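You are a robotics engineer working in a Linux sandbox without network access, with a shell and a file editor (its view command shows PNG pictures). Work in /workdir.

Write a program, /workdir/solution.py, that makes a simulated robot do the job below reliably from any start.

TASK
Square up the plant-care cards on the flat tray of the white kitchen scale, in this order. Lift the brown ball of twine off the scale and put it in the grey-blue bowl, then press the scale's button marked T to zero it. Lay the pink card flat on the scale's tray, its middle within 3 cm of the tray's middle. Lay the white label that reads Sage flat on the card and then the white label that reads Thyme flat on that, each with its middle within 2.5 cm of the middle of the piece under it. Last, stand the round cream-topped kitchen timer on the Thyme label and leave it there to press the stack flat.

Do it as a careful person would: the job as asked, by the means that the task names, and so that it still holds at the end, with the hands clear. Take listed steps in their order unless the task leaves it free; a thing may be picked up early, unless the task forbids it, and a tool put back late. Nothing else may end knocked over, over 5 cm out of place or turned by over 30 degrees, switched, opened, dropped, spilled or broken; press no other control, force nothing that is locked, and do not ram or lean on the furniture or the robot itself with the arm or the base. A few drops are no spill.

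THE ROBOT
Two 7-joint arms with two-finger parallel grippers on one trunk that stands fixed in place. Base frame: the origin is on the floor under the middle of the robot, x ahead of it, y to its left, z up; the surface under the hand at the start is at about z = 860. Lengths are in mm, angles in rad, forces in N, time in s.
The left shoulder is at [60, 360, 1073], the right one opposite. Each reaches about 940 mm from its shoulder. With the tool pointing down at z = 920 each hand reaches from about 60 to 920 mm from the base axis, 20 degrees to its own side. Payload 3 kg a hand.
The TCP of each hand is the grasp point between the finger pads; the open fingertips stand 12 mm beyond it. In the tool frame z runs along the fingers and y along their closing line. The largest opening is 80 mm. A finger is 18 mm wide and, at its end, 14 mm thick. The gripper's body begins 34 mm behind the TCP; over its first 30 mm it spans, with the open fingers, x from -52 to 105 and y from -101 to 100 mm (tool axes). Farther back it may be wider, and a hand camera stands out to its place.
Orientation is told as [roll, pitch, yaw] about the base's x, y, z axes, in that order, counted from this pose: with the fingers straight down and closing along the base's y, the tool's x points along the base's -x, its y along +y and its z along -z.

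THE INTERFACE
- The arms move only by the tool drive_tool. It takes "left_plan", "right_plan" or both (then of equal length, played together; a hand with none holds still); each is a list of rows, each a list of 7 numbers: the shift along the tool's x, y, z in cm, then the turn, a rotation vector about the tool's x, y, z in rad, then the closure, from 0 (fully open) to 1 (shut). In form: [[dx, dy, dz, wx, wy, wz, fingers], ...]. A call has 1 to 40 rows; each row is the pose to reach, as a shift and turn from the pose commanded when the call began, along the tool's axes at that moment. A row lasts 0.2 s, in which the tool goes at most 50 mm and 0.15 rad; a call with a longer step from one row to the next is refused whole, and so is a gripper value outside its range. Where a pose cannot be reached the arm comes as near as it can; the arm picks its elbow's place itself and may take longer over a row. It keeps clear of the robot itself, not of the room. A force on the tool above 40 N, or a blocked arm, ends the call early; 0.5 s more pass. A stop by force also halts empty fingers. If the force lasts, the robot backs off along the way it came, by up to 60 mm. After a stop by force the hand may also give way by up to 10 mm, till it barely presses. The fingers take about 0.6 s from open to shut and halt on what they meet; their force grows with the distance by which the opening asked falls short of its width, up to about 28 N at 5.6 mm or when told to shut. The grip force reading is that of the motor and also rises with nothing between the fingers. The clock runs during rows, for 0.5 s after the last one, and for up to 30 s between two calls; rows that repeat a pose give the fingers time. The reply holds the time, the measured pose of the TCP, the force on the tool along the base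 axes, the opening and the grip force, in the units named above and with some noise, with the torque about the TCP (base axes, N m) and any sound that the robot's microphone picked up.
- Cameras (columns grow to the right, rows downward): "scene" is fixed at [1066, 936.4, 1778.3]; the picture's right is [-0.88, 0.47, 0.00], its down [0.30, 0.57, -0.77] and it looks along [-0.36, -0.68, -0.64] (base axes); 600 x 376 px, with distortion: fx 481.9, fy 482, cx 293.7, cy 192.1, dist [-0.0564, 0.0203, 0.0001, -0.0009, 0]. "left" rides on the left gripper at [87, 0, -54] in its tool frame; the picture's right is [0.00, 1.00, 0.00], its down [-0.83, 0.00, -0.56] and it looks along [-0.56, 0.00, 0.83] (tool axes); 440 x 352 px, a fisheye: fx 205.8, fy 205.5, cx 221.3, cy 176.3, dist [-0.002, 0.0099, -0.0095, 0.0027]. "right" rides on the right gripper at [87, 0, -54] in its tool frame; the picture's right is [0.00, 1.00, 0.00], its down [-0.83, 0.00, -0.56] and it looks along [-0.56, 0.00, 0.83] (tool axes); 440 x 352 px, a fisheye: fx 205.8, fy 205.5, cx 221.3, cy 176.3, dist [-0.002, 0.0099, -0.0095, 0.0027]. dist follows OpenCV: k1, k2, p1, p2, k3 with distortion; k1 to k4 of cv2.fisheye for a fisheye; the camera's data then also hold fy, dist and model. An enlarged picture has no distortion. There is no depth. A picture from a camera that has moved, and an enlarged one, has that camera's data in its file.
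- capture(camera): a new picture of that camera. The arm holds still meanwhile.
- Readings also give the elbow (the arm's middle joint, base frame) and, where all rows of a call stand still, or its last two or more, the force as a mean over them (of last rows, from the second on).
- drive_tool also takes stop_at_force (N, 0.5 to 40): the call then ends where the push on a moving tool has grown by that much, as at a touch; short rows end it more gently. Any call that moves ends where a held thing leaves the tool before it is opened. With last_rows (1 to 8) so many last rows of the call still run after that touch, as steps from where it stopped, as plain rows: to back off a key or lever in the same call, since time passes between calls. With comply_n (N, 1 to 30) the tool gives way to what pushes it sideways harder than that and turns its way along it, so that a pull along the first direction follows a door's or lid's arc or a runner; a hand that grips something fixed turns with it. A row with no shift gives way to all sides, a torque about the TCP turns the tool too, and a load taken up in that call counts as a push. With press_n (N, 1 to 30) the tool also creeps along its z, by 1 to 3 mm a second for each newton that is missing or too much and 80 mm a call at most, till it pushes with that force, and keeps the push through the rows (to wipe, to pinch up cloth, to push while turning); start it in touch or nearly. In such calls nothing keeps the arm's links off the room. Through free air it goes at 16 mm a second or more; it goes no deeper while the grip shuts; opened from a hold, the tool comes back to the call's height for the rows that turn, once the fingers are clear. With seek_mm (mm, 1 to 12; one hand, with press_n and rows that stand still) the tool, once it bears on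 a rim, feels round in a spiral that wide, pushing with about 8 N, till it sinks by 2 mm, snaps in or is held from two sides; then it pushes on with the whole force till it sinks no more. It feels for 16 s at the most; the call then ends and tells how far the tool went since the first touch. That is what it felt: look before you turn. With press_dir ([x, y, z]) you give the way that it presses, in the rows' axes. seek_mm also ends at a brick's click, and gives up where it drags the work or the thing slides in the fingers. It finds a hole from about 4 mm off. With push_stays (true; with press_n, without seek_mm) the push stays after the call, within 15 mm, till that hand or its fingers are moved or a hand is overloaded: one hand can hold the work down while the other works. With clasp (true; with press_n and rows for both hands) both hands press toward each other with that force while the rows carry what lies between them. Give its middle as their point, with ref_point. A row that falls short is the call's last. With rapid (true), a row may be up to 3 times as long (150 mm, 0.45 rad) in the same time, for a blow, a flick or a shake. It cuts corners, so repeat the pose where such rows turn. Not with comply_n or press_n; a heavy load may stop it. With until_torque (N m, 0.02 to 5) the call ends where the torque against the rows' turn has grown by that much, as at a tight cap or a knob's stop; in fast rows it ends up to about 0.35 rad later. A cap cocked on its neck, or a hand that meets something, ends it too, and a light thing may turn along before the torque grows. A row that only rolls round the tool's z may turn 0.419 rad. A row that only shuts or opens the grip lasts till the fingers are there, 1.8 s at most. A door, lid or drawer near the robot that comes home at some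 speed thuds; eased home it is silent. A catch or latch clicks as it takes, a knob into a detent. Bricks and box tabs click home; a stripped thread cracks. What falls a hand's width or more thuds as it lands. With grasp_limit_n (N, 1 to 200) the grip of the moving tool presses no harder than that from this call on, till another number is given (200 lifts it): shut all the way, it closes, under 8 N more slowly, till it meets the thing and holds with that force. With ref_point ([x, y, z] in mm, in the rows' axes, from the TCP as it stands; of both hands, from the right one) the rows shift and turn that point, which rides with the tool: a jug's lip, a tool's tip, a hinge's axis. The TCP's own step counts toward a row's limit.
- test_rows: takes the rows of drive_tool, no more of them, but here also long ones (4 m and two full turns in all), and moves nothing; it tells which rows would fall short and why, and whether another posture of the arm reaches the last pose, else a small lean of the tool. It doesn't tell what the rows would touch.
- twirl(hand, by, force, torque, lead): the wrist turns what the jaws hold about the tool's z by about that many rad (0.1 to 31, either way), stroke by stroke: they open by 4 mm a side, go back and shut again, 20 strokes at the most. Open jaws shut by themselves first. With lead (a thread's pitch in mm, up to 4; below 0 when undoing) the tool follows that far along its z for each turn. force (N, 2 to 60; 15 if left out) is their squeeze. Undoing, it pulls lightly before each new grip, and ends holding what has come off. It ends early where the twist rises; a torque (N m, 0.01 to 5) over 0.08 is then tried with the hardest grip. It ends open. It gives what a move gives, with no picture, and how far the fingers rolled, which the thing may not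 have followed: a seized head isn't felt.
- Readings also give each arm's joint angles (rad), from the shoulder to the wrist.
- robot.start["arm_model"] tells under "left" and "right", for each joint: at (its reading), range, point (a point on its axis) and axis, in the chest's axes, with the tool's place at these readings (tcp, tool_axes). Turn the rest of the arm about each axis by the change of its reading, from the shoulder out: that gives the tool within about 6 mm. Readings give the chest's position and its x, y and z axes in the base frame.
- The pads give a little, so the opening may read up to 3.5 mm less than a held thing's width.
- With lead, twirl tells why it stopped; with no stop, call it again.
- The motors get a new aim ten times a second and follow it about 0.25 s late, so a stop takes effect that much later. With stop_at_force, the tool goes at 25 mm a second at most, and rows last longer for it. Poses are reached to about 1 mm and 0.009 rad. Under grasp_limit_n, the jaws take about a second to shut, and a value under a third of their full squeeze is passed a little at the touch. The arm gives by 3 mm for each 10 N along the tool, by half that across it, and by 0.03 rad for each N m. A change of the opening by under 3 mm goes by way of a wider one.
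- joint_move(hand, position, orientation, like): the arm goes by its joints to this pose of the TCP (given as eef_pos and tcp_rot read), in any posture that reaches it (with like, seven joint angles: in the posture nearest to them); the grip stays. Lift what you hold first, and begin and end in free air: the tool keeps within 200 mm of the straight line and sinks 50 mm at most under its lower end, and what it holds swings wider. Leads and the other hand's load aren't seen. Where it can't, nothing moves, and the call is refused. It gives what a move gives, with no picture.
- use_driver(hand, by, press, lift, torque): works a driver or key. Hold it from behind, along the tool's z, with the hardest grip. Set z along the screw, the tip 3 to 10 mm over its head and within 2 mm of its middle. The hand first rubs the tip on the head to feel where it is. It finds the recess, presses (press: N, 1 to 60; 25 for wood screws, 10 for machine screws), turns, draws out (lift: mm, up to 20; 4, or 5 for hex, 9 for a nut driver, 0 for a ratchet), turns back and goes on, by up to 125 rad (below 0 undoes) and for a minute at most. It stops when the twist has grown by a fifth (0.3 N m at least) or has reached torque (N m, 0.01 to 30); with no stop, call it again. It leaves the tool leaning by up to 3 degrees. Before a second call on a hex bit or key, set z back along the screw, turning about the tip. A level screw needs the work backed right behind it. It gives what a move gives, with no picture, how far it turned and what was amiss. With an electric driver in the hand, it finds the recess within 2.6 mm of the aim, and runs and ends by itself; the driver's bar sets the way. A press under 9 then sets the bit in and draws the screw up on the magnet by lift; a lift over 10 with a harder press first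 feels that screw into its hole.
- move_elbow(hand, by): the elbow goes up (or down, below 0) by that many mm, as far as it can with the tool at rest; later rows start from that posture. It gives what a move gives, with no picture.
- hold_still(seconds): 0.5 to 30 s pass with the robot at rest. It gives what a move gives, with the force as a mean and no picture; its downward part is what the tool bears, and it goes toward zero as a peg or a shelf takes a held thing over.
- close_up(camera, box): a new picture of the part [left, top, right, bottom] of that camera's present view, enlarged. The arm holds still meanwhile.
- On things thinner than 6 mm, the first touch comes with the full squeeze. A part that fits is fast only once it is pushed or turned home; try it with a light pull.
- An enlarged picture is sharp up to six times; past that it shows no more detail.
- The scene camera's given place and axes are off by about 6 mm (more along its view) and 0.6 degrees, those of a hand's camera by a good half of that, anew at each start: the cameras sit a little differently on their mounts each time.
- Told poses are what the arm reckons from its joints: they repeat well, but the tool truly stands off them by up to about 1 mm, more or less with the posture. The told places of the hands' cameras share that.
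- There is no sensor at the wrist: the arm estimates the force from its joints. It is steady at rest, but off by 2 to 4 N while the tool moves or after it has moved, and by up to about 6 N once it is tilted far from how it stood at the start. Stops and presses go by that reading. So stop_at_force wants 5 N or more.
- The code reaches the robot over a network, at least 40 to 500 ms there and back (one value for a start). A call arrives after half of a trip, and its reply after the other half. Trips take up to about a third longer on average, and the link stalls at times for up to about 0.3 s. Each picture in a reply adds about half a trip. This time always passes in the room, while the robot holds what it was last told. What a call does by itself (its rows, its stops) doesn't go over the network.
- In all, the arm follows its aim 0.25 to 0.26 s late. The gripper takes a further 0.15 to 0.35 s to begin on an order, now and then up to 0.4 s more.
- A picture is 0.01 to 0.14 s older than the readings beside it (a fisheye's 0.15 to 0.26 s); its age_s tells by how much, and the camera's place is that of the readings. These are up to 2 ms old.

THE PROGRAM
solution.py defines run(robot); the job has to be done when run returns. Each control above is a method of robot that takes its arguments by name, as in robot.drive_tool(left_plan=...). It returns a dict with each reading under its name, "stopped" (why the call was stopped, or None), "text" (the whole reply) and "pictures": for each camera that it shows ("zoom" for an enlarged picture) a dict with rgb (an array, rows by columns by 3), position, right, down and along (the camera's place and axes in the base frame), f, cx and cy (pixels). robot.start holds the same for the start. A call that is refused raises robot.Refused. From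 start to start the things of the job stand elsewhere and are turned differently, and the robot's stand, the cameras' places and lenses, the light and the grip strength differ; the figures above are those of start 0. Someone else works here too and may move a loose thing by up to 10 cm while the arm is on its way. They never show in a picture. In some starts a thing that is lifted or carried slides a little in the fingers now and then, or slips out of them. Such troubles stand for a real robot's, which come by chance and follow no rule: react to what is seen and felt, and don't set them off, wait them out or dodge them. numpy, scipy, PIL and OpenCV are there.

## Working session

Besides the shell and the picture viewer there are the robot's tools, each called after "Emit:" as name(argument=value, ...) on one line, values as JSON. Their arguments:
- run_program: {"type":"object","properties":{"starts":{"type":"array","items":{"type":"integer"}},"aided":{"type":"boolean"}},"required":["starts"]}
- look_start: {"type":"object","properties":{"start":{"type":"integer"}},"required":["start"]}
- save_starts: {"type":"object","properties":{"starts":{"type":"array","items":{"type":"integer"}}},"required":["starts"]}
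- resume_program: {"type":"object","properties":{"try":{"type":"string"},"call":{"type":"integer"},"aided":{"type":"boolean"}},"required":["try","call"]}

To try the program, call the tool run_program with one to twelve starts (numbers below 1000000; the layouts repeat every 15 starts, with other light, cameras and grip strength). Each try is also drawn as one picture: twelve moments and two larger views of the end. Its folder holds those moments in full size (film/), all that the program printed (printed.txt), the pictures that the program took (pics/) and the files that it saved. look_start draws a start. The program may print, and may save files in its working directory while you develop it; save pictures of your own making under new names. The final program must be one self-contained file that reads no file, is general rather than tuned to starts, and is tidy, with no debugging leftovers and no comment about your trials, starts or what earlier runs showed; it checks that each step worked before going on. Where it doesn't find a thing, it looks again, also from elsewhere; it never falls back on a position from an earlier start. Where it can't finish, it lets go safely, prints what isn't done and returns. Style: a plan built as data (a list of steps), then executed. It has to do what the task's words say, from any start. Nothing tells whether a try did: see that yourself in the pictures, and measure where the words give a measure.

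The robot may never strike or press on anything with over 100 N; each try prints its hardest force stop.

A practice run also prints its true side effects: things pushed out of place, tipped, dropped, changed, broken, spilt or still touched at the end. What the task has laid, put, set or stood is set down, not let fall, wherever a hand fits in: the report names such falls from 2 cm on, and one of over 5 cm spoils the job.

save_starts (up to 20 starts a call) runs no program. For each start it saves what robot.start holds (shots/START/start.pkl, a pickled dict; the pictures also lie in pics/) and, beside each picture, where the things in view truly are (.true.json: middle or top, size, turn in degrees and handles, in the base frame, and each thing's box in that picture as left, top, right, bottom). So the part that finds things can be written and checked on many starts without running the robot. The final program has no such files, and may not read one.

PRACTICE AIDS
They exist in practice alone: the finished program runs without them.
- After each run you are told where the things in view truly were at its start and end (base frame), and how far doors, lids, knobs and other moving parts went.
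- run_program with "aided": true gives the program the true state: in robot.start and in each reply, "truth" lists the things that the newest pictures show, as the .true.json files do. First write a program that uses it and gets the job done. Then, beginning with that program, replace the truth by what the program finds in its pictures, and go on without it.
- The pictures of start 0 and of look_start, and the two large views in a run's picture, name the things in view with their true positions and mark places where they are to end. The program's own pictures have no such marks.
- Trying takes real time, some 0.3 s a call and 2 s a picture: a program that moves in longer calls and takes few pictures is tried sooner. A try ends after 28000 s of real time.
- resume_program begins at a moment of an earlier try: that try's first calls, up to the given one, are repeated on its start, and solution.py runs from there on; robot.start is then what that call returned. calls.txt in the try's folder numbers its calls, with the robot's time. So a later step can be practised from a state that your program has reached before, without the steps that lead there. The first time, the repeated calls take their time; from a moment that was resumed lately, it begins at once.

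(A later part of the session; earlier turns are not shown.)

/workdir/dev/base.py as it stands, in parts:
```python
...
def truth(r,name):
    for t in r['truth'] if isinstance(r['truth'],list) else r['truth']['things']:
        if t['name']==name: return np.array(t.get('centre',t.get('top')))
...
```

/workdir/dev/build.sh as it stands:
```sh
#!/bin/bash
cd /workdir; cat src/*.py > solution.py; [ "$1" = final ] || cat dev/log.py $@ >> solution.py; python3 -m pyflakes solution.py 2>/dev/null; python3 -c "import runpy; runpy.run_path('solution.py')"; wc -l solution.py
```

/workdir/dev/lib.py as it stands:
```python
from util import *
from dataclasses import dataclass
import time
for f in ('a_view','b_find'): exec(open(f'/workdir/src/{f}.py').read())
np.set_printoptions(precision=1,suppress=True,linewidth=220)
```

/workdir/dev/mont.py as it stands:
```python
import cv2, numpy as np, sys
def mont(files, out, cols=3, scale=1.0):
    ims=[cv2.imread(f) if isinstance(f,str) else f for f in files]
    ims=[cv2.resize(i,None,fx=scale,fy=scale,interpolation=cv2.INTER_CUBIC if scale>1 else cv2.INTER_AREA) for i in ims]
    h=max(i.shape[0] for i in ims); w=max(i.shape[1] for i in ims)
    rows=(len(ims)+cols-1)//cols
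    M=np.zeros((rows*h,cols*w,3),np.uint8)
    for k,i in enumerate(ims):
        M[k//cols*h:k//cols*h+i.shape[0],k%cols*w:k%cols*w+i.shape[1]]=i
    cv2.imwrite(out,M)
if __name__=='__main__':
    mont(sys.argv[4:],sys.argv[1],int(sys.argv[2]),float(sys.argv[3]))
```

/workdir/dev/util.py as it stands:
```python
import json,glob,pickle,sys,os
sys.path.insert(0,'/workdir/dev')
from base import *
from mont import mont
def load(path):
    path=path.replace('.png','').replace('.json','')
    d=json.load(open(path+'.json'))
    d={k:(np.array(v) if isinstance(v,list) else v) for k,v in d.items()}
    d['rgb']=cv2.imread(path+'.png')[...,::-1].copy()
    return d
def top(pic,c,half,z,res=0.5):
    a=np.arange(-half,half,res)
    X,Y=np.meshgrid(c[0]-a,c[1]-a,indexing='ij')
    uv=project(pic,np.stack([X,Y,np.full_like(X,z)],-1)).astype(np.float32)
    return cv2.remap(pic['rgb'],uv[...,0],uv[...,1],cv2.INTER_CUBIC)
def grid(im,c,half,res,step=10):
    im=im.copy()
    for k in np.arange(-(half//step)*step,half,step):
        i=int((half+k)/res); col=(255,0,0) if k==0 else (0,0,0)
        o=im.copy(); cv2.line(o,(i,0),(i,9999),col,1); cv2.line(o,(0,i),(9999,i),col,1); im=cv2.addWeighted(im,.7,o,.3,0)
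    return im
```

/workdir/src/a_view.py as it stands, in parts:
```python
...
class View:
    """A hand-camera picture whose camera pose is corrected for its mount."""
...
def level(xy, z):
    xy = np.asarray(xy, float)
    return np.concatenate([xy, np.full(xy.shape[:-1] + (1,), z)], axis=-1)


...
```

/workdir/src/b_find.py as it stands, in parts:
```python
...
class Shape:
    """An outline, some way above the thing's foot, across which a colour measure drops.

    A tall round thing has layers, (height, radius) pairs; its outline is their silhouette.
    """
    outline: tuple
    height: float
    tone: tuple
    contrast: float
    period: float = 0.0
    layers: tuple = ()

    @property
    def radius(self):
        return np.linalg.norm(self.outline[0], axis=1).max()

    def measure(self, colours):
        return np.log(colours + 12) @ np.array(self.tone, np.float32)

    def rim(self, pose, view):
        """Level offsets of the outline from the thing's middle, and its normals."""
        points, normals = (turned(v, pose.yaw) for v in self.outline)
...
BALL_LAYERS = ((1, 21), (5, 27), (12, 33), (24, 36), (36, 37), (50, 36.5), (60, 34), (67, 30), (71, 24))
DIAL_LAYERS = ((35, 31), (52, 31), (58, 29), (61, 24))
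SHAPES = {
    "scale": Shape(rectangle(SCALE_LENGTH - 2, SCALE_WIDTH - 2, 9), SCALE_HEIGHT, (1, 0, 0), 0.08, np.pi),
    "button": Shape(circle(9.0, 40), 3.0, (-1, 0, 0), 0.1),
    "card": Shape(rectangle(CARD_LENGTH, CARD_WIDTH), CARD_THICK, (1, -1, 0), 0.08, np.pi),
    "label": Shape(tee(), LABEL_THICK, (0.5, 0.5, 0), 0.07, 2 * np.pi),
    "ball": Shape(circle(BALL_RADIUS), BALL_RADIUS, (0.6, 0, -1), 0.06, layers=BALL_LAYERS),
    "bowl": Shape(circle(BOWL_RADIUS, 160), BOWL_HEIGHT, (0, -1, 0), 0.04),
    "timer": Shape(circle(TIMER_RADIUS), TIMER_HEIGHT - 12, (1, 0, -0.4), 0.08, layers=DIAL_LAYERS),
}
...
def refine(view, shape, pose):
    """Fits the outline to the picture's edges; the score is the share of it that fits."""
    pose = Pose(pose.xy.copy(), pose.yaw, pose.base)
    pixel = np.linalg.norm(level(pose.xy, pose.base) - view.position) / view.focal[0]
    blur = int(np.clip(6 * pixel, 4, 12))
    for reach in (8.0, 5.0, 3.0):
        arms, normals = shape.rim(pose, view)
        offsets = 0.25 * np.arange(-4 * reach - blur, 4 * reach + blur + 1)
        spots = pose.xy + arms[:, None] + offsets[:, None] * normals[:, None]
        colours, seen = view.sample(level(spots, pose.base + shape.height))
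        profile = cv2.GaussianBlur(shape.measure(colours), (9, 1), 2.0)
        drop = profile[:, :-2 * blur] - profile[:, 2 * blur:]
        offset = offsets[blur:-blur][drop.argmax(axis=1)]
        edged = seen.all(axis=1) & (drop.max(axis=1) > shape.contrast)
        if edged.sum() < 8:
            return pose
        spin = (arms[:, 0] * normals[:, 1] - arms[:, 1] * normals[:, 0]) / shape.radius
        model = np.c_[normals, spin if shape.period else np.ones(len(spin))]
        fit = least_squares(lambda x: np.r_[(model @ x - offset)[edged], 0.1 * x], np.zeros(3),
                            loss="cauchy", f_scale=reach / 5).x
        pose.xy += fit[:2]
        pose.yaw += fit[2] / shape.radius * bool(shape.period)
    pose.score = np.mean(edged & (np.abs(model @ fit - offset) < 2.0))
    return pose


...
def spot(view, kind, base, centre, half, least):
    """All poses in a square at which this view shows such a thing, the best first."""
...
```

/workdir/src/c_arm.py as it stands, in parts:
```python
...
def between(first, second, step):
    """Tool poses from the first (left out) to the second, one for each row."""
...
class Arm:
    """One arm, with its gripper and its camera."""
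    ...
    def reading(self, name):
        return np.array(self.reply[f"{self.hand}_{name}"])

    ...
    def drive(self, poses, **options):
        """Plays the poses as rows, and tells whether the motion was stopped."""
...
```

```bash
cd /workdir && cat > dev/x1.py <<'E'

def T(robot,name):
    r=robot.capture(camera='scene')
    t=[t for t in r['truth'] if t['name']==name]
    return (t[0]['centre'],t[0]['tilt']) if t else None
def run(robot):
    A=Arm(robot,'right'); A.closure=1.0
    p,R=A.pose; print('start',p,A.reading('finger_gap'),A.reading('wrist_force'))
    top=level(p[:2],933); goal=np.array([642.8,-57.5,933])
    poses=between((p,R),(top,R),20)+between((top,R),(goal,R),20)
    for k,q in enumerate(poses):
        A.drive([q])
        print(k,A.reply['t'],A.position,'gap',A.reading('finger_gap'),A.reading('finger_force'),'F',A.reading('wrist_force'),T(robot,'kitchen timer'),(A.reply['stopped'] or '')[:80])
        if A.reading('finger_gap')<5: break
E
dev/build.sh dev/x1.py
```

```text
1120 solution.py
```

Emit:
resume_program(try="010_start5", call=184, aided=true)

```text
start 5: the program ran to its end; ended at 397 s after 8 calls; force stops 0; side effects: timer/top is still touched; picture: runs/011_start5/film.png
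truly, at the start (base frame, mm): ball of twine middle [660.0, -60.0, 913.0], turned -90.0 degrees; soaking bowl middle [696.0, 177.0, 890.0], turned 16.0 degrees; kitchen scale tare button middle [554.0, -115.0, 879.0], slid to -0.0 (shut 0.0, open 2.0); index card middle [583.0, -267.0, 861.0], turned 0.0 degrees; kitchen scale pan top [658.0, -60.0, 878.0], turned -90.0 degrees; sage plant label middle [560.0, 121.0, 861.0], turned 0.0 degrees; thyme plant label middle [642.0, 455.0, 861.0], turned 0.0 degrees; kitchen timer middle [709.0, -266.0, 877.0], turned 146.0 degrees; dial middle [709.0, -266.0, 908.0], turned to 0.0 degrees (shut 0.0, open 355.0); kitchen scale middle [640.0, -60.0, 869.0], turned -90.0 degrees; mini pumpkin middle [910.0, -190.0, 893.0], turned -27.0 degrees; mini pumpkin middle [861.0, -360.0, 893.0], turned -166.0 degrees
truly, at the end (base frame, mm): ball of twine middle [682.0, 183.0, 900.0], turned -23.0 degrees; soaking bowl middle [696.0, 177.0, 890.0], turned 16.0 degrees; kitchen scale tare button middle [554.0, -115.0, 879.0], slid to -0.0 (shut 0.0, open 2.0); index card middle [652.0, -61.0, 879.0], turned -1.0 degrees; kitchen scale pan top [658.0, -60.0, 878.0], turned -90.0 degrees; sage plant label middle [652.0, -58.0, 880.0], turned 80.0 degrees; thyme plant label middle [652.0, -58.0, 882.0], turned 80.0 degrees; kitchen timer middle [703.0, -234.0, 877.0], turned 142.0 degrees; dial middle [703.0, -234.0, 908.0], turned to 0.7 degrees (shut 0.0, open 355.0); kitchen scale middle [640.0, -60.0, 869.0], turned -90.0 degrees; mini pumpkin middle [861.0, -360.0, 893.0], turned -166.0 degrees; mini pumpkin middle [910.0, -190.0, 893.0], turned -27.0 degrees; mini pumpkin middle [980.0, -309.0, 892.0], turned -125.0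 degrees; moss clump middle [1090.0, -191.0, 870.0]; moss clump middle [1113.0, -256.0, 874.0]
truly, parts that move: kitchen scale tare button slides from 0 (shut) to 2 (open) mm: -0 at the start, -0 to 1.5 on the way, -0 at the end; dial turns from 0 (shut) to 355 (open) degrees: 0 at the start, 0 to 0.7 on the way, 0.7 at the end; wire vine sprig turns from 0 (shut) to 80 (open) degrees: 0 at the start, 0 to 0 on the way, 0 at the end; wire vine sprig turns from 0 (shut) to 80 (open) degrees: 0 at the start, 0 to 0 on the way, 0 at the end; wire vine sprig turns from 0 (shut) to 80 (open) degrees: 0 at the start, 0 to 0 on the way, 0 at the end; wire vine sprig turns from 0 (shut) to 80 (open) degrees: 0 at the start, 0 to 0 on the way, 0 at the end; wire vine sprig turns from 0 (shut) to 80 (open) degrees: 0 at the start, 0 to 0 on the way, 0 at the end; wire vine sprig turns from 0 (shut) to 80 (open) degrees: 0 at the start, 0 to 0 on the way, 0 at the end
start [ 708.4 -265.8  894.4] 61.2 [ 0.9 -1.4  2.1]
0 392.8 [ 708.5 -265.3  913.9] gap 61.2 34.9 F [-0.1 -0.8 -3.5] ([709.0, -265.0, 896.0], 0) 
1 393.8 [ 708.2 -265.6  932.2] gap 61.2 35.2 F [-0.1 -1.1 -2.6] ([709.0, -265.0, 915.0], 0) 
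2 394.9 [ 702.8 -248.   933.6] gap 61.9 1.1 F [ 1.3 -3.6 -3.2] ([703.0, -242.0, 880.0], 1) 
    drive right t 396.3 [ 696.3 -226.7  934.4] goal [ 696.5 -227.9  933. ] ang 0.006 gap 0.0 F [ 0.7 -2.6  3.4] stopped in row 1 (right hand): the held thing left the tool; the commanded pose is now the measured one []
3 396.3 [ 696.3 -226.7  934.4] gap 0.0 27.0 F [ 0.7 -2.6  3.4] ([703.0, -234.0, 877.0], 0) stopped in row 1 (right hand): the held thing left the tool; the commanded pose
```

```bash
cd /workdir && python3 - <<'E'
import re,glob,sys
sys.path.insert(0,'dev')
from mont import mont
def at(run,t):
    best=None
    for l in open(f'runs/{run}/calls.txt'):
        m=re.match(r'\s*(\d+) ([\d.]+) s close_up',l)
        if m and abs(float(m[2])-t)<0.3: return f'runs/{run}/pics/{int(m[1]):03d}_zoom.png'
fs=[at('010_start8',498.5),at('010_start8',476.9),at('010_start5',409.8),at('010_start5',95.0+.3),at('010_start5',118.8),at('010_start8',468.1)]
print(fs)
mont(fs,'dev/m1.png',3,1)
E
```

```text
[None, None, None, 'runs/010_start5/pics/048_zoom.png', 'runs/010_start5/pics/060_zoom.png', None][ WARN:0@0.013] global loadsave.cpp:275 findDecoder imread_('runs/010_start5/pics/048_zoom.png'): can't open/read file: check file path/integrity
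[ WARN:0@0.013] global loadsave.cpp:275 findDecoder imread_('runs/010_start5/pics/060_zoom.png'): can't open/read file: check file path/integrity
Traceback (most recent call last):
  File "<stdin>", line 11, in <module>
  File "/workdir/dev/mont.py", line 4, in mont
    ims=[cv2.resize(i,None,fx=scale,fy=scale,interpolation=cv2.INTER_CUBIC if scale>1 else cv2.INTER_AREA) for i in ims]
         ~~~~~~~~~~^^^^^^^^^^^^^^^^^^^^^^^^^^^^^^^^^^^^^^^^^^^^^^^^^^^^^^^^^^^^^^^^^^^^^^^^^^^^^^^^^^^^^^^
cv2.error: OpenCV(4.12.0) /io/opencv/modules/imgproc/src/resize.cpp:4208: error: (-215:Assertion failed) !ssize.empty() in function 'resize'
```

View /workdir/dev/m1.png

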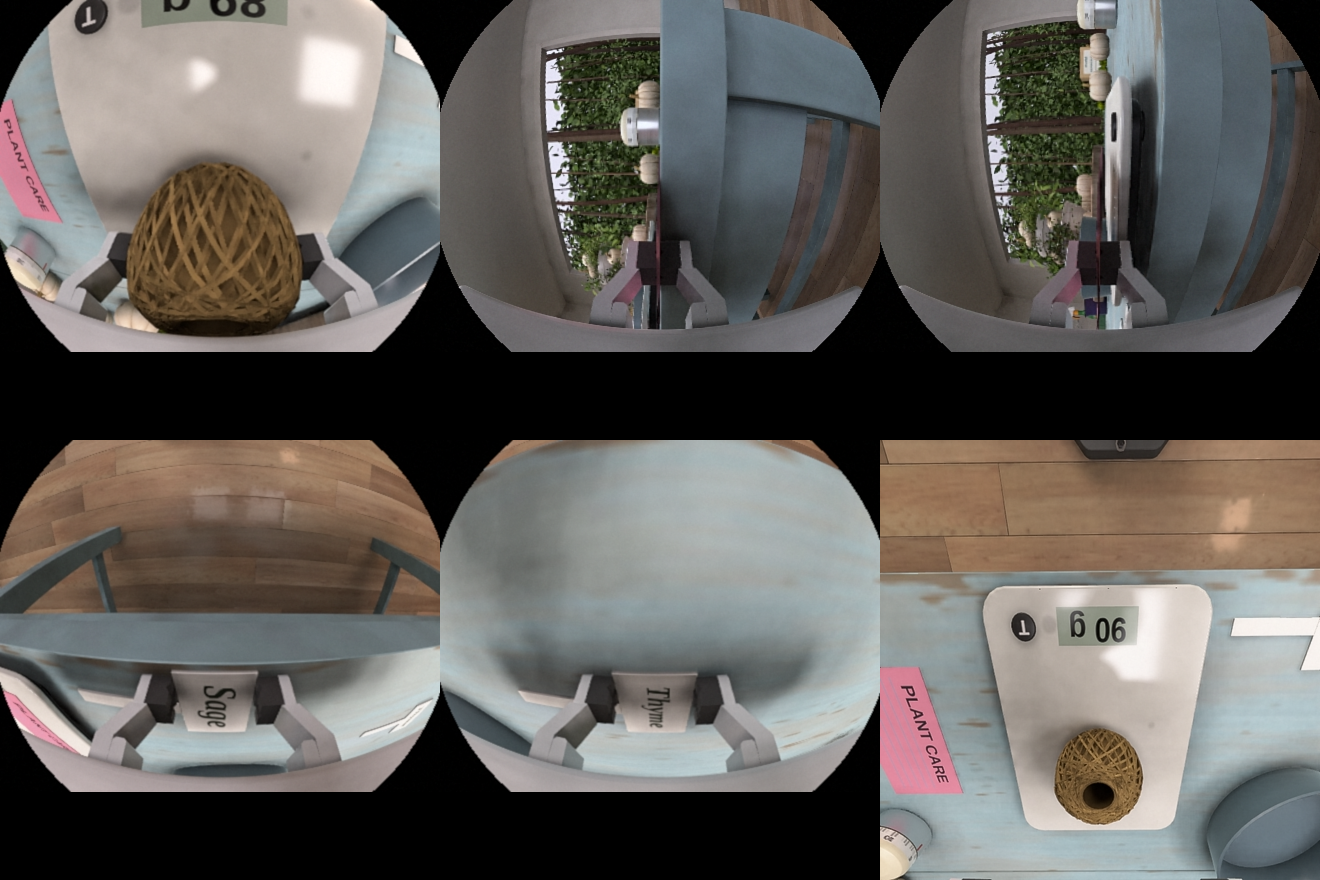

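```bash
cd /workdir && ls runs/010_start8/pics | grep png | tr '\n' ' ' | cut -c1-1800; echo; cat runs/010_start8/pics/$(ls runs/010_start8/pics | grep zoom.json | head -1); echo; grep -n " 49[0-9]\." runs/010_start8/calls.txt; du -sh runs
```

```text
000_left.png 000_right.png 000_scene.png 003_left.png 006_left.png 008_left.png 011_left.png 014_left.png 018_right.png 020_right.png 023_right.png 025_right.png 028_right.png 031_right.png 032_zoom.png 035_right.png 036_zoom.png 040_left.png 041_zoom.png 044_left.png 045_zoom.png 053_left.png 060_left.png 061_zoom.png 066_right.png 067_zoom.png 077_right.png 078_zoom.png 080_right.png 082_right.png 084_right.png 086_zoom.png 094_right.png 095_zoom.png 102_right.png 103_zoom.png 120_right.png 121_zoom.png 129_right.png 130_zoom.png 138_right.png 139_zoom.png 141_right.png 142_zoom.png 146_left.png 147_zoom.png 166_left.png 167_zoom.png 170_left.png 171_zoom.png 173_left.png 174_zoom.png 176_left.png 177_zoom.png 179_left.png 180_zoom.png 182_left.png 185_left.png 187_left.png 189_left.png 191_left.png 194_right.png 197_right.png 199_right.png 201_right.png 203_right.png 207_left.png 208_zoom.png 210_left.png 211_zoom.png 213_left.png 214_zoom.png 232_left.png 233_zoom.png 236_right.png 237_zoom.png 249_right.png 250_zoom.png 252_right.png 253_zoom.png 255_right.png 256_zoom.png 258_right.png 259_zoom.png 261_right.png 262_zoom.png 266_left.png 268_left.png 270_left.png 272_left.png 274_left.png 277_right.png 279_right.png 282_right.png 284_right.png 286_right.png 288_right.png 289_zoom.png 291_right.png 292_zoom.png 294_right.png 295_zoom.png 297_right.png 298_zoom.png 301_left.png 304_left.png 306_left.png 308_left.png 310_left.png 313_right.png 315_right.png 317_right.png 319_right.png 322_right.png 324_right.png 325_zoom.png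 327_right.png 328_zoom.png 330_right.png 331_zoom.png 333_right.png 334_zoom.png 336_right.png 337_zoom.png 339_right.png 340_zoom.png 342_right.png 343_zoom.png 345_right.png 346_zoom.png 348_right.png 349_zoom.png 353_left.png 355_left.png 357_

{"position": [658.1, -97.4, 1113.0], "right": [-0.4021, 0.9156, 0.0012], "down": [0.7555, 0.331, 0.5655], "along": [0.5174, 0.2282, -0.8248], "f": 231.8, "cx": 220.6, "cy": 356.1, "age_s": 0.248}
208:208 493.0 s drive_tool
209:209 494.9 s drive_tool
210:210 496.8 s drive_tool
211:211 498.5 s drive_tool
212:212 498.6 s capture
213:213 498.9 s close_up
407M	runs
```

```bash
cd /workdir && Z=($(ls runs/010_start5/pics/*_zoom.png)); grep -n "inspect" runs/010_start5/printed.txt | cat -n | head -28 | cut -c1-100; python3 dev/mont.py dev/m1.png 3 1 runs/010_start8/pics/250_zoom.png runs/010_start8/pics/237_zoom.png runs/010_start8/pics/233_zoom.png ${Z[6]} ${Z[7]} ${Z[26]}
```

```text
     1	3:    inspect scale lead (640.0,-61.2) yaw -0.1 base 860 s 0.77 -> (640.9,-59.0) yaw 0.1 base
     2	5:    inspect timer lead (708.6,-266.0) yaw 0.0 base 860 s 1.00 -> (708.9,-264.8) yaw 0.0 bas
     3	7:    inspect bowl lead (695.5,176.6) yaw 0.0 base 860 s 0.99 -> (697.3,176.5) yaw 0.0 base 8
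     4	10:    inspect ball lead (657.5,-59.2) yaw 0.0 base 878 s 1.00 -> None t 79.3 cpu 0.1
     5	11:    inspect ball lead (610.8,-84.0) yaw 0.0 base 878 s 1.00 -> (610.8,-84.8) yaw 0.0 base 
     6	15:    inspect ball lead (610.8,-84.8) yaw 0.0 base 878 s 0.97 -> None t 92.9 cpu 0.0
     7	16:    inspect ball lead (574.2,-122.4) yaw 0.0 base 878 s 0.89 -> (577.0,-122.0) yaw 0.0 bas
     8	21:    inspect ball lead (686.9,179.9) yaw 0.0 base 864 s 0.00 -> None t 118.8 cpu 0.0
     9	22:    inspect ball lead (681.2,181.6) yaw 0.0 base 860 s 0.62 -> (680.4,178.3) yaw 0.0 base 
    10	24:    inspect scale lead (640.9,-59.0) yaw 0.1 base 860 s 0.95 -> (641.2,-59.9) yaw -0.1 bas
    11	28:    inspect card lead (583.2,-266.9) yaw -0.2 base 860 s 1.00 -> (583.3,-266.1) yaw 0.0 ba
    12	30:    inspect card lead (583.3,-266.1) yaw 0.0 base 860 s 1.00 -> (584.1,-265.9) yaw -0.0 ba
    13	33:    inspect card lead (552.7,-265.9) yaw -0.0 base 860 s 0.00 -> (554.3,-266.1) yaw -1.3 b
    14	36:    inspect card lead (548.5,-266.1) yaw -1.3 base 860 s 0.00 -> (547.8,-265.8) yaw -0.5 b
    15	40:    inspect card lead (550.8,-52.7) yaw -0.5 base 878 s 0.00 -> (551.5,-52.6) yaw 0.1 base
    16	43:    inspect card lead (635.3,-58.3) yaw 0.1 base 878 s 0.00 -> (652.8,-59.3) yaw -0.6 base
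    17	44:    inspect card lead (652.8,-59.3) yaw -0.6 base 878 s 1.00 -> (652.6,-59.4) yaw -0.6 bas
    18	47:    inspect Sage lead (559.5,120.5) yaw 89.9 base 860 s 1.00 -> (560.3,120.8) yaw 89.8 bas
    19	52:    inspect Sage lead (652.6,-59.4) yaw 169.8 base 878 s 0.00 -> (652.5,-59.0) yaw 169.8 b
    20	55:    inspect Thyme lead (559.5,120.5) yaw 89.9 base 860 s 1.00 -> None t 334.6 cpu 0.2
    21	56:    inspect Thyme lead (642.1,454.4) yaw 89.6 base 860 s 1.00 -> (642.3,454.8) yaw 89.9 ba
    22	62:    inspect Thyme lead (652.5,-59.0) yaw 169.8 base 878 s 0.00 -> (652.7,-59.3) yaw 169.9 
    23	64:    inspect timer lead (708.9,-264.8) yaw 0.0 base 860 s 0.98 -> (708.9,-265.1) yaw 0.0 ba
    24	68:    inspect timer lead (708.9,-265.1) yaw 0.0 base 860 s 0.96 -> None t 400.2 cpu 0.0
    25	70:    inspect timer lead (708.6,-266.0) yaw 0.0 base 860 s 1.00 -> None t 405.0 cpu 0.0
    26	71:    inspect timer lead (676.7,-128.6) yaw 0.0 base 878 s 0.39 -> None t 407.8 cpu 0.0
    27	72:    inspect timer lead (661.4,-136.9) yaw 0.0 base 878 s 0.78 -> None t 409.8 cpu 0.0
    28	73:    inspect timer lead (584.7,21.0) yaw 0.0 base 878 s 0.38 -> None t 412.9 cpu 0.1
```

View /workdir/dev/m1.png

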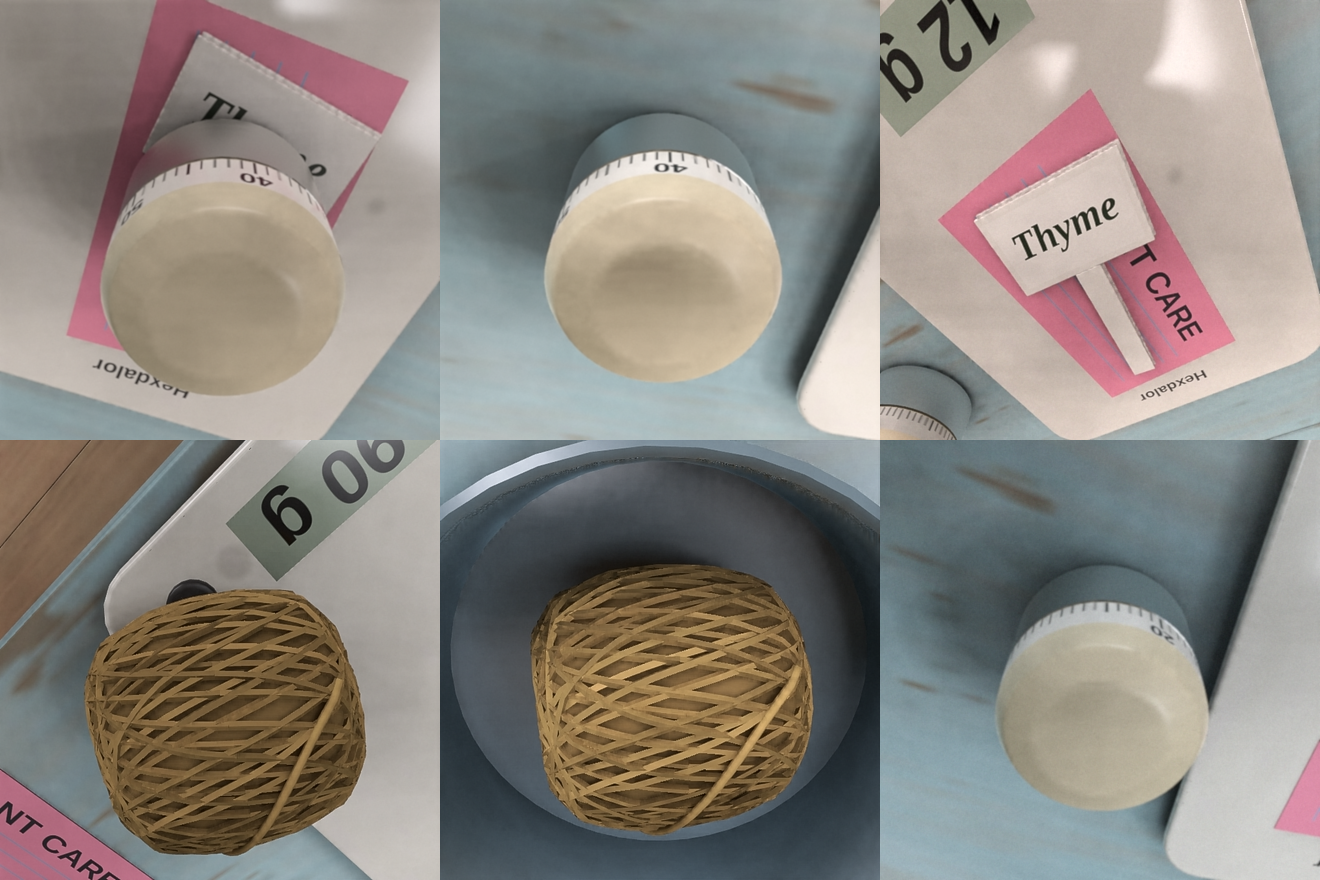

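```bash
cd /workdir
python3 - <<'E'
s=open('src/b_find.py').read()
s=s.replace('''    A tall round thing has layers, (height, radius) pairs; its outline is their silhouette.
    """''','''    A tall round thing has layers, (height, radius) pairs; its outline is their silhouette.
    The slack is how far an edge may lie from the outline and still count as fitting it.
    """''')
s=s.replace('''    layers: tuple = ()

''','''    layers: tuple = ()
    slack: float = 2.0

''')
s=s.replace("for reach in (8.0, 5.0, 3.0):","for reach in shape.slack * np.array([4.0, 2.5, 1.5]):")
s=s.replace("np.abs(model @ fit - offset) < 2.0))","np.abs(model @ fit - offset) < shape.slack))")
s=s.replace("DIAL_LAYERS = ((35, 31), (52, 31), (58, 29), (61, 24))","CAP_LAYERS = ((47, 31), (52, 31), (58, 29), (61, 24))")
s=s.replace("(1, 0, -0.4), 0.08, layers=DIAL_LAYERS)","(0.1, 0.9, -1), 0.04, layers=CAP_LAYERS)")
s=s.replace("0.06, layers=BALL_LAYERS)","0.06, layers=BALL_LAYERS, slack=5.0)")
open('src/b_find.py','w').write(s)
E
cat > dev/v8.py <<'E'
from lib import *
np.set_printoptions(precision=2)
M=pickle.load(open('/workdir/dev/mounts.pkl','rb'))
m=lambda a:np.array(a)*[1,1,1,1e-3,1e-3,1e-3]
m8=m([-1.2,-1.1,6.1,-7,0,2.8]); m5=m([2.3,-1.5,4.5,-8,-.8,-1.2]); m5l=m([-.7,-.6,-2.2,-7.6,-4.1,.3])
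Z5=sorted(glob.glob('/workdir/runs/010_start5/pics/*_zoom.png'))
cases=[(View(load('/workdir/runs/010_start8/pics/250_zoom.png'),m8),883,(747,-61)),(View(load('/workdir/runs/010_start8/pics/237_zoom.png'),m8),860,(773,-210)),(View(load(Z5[26]),m5),860,(671,-135))]
balls=[(View(load(Z5[6]),m5l),878,(577,-122)),(View(load(Z5[7]),m5l),864,(682,183))]
for d in sorted(glob.glob('/workdir/runs/009_*')):
    T={t['name']:t for t in json.load(open(d+'/truth.json'))}; zs=sorted(glob.glob(d+'/pics/*_zoom.png'))
    cases.append((View(load(zs[6]),M[d,'right']),860,T['kitchen timer']['centre'][:2]))
    balls.append((View(load(zs[3]),M[d,'left']),878,T['ball of twine']['centre'][:2]))
for low in (44,46,48,50):
    SHAPES['timer'].layers=((low,31),(52,31),(58,29),(61,24)); out=[]
    for v,b,c in cases:
        P=spot(v,'timer',b,np.array(c)+[5,5],20,.3); out.append([*(P[0].xy-c),P[0].score] if P else [9,9,0])
    out=np.array(out); print(low,out.mean(0),out.std(0),out[:,2])
for v,b,c in balls:
    P=spot(v,'ball',b,np.array(c)+[5,5],20,.3); print('ball',[(p.xy-c,round(p.score,2)) for p in P])
E
cd dev && python3 v8.py
```

```text
44 [-0.4   0.42  0.86] [1.78 0.9  0.1 ] [0.94 1.   1.   0.89 0.83 0.84 0.79 0.89 0.83 0.82 0.62]
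46 [0.08 0.48 0.86] [0.9  0.9  0.09] [0.96 1.   1.   0.78 0.83 0.83 0.81 0.86 0.88 0.83 0.68]
48 [-0.49  0.42  0.86] [0.94 0.88 0.1 ] [0.97 1.   1.   0.71 0.86 0.83 0.81 0.86 0.88 0.83 0.7 ]
50 [-0.67  0.37  0.89] [0.72 0.88 0.08] [0.98 1.   1.   0.89 0.88 0.86 0.83 0.88 0.9  0.86 0.7 ]
ball [(array([-0.27,  0.24]), np.float64(0.8))]
ball [(array([-2.84,  2.04]), np.float64(0.97))]
ball [(array([-0.4 ,  1.25]), np.float64(0.81))]
ball [(array([-0.93,  0.51]), np.float64(0.83))]
ball [(array([-0.94,  0.26]), np.float64(0.91))]
ball [(array([-2.02,  0.45]), np.float64(0.8))]
ball [(array([0.33, 0.31]), np.float64(0.88))]
ball [(array([-1.96,  0.43]), np.float64(0.78))]
ball [(array([-0.06,  0.5 ]), np.float64(0.8))]
ball [(array([-0.84, -0.45]), np.float64(0.79))]
```

```bash
cd /workdir/dev && cat > v9.py <<'E'
from lib import *
m=lambda a:np.array(a)*[1,1,1,1e-3,1e-3,1e-3]
m5=m([2.3,-1.5,4.5,-8,-.8,-1.2]); m5l=m([-.7,-.6,-2.2,-7.6,-4.1,.3])
for f in sorted(glob.glob('/workdir/runs/010_start5/pics/0[0-4]*_[lr]*.png')):
    v=View(load(f),m5 if 'right' in f else m5l)
    print(f[-14:],v.position,[(p.xy,round(p.score,2)) for p in spot(v,'ball',878,(640,-60),100,.5)])
E
python3 v9.py
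```

```text
s/000_left.png [ 403.4  254.4 1287.2] [(array([657.6, -58.7]), np.float64(1.0))]
/000_right.png [ 485.5 -177.4 1204.4] [(array([659.5, -60.5]), np.float64(1.0))]
s/003_left.png [ 491.4  259.9 1205.6] [(array([658.3, -57.9]), np.float64(1.0))]
s/006_left.png [ 621.2  333.8 1115.9] []
s/008_left.png [ 623.   185.3 1115.8] []
s/011_left.png [ 536.4  219.3 1092.8] []
s/013_left.png [ 551.4  218.2 1132.9] [(array([658.2, -57.8]), np.float64(1.0))]
/017_right.png [ 494.7 -257.2 1198.8] [(array([658.9, -60.7]), np.float64(1.0))]
/020_right.png [ 622.1 -330.3 1108.3] []
/022_right.png [ 625.1 -186.2 1109.4] []
/025_right.png [ 536.5 -217.2 1085.6] []
/027_right.png [ 554.4 -214.1 1126.5] [(array([659.1, -60.7]), np.float64(1.0))]
/030_right.png [ 562.7  -97.6 1107.8] [(array([659.2, -60.2]), np.float64(1.0))]
/034_right.png [ 623.7 -276.3 1044.3] [(array([659.4, -60.1]), np.float64(0.53))]
s/039_left.png [ 611.2  200.6 1099.8] [(array([659.3, -57.4]), np.float64(1.0))]
s/043_left.png [ 583.6   -9.1 1069.8] [(array([610.8, -84. ]), np.float64(1.0)), (array([588. , -57.4]), np.float64(0.52))]
s/046_left.png [ 541.8  -29.4 1068.1] [(array([610.2, -84.9]), np.float64(1.0))]
```

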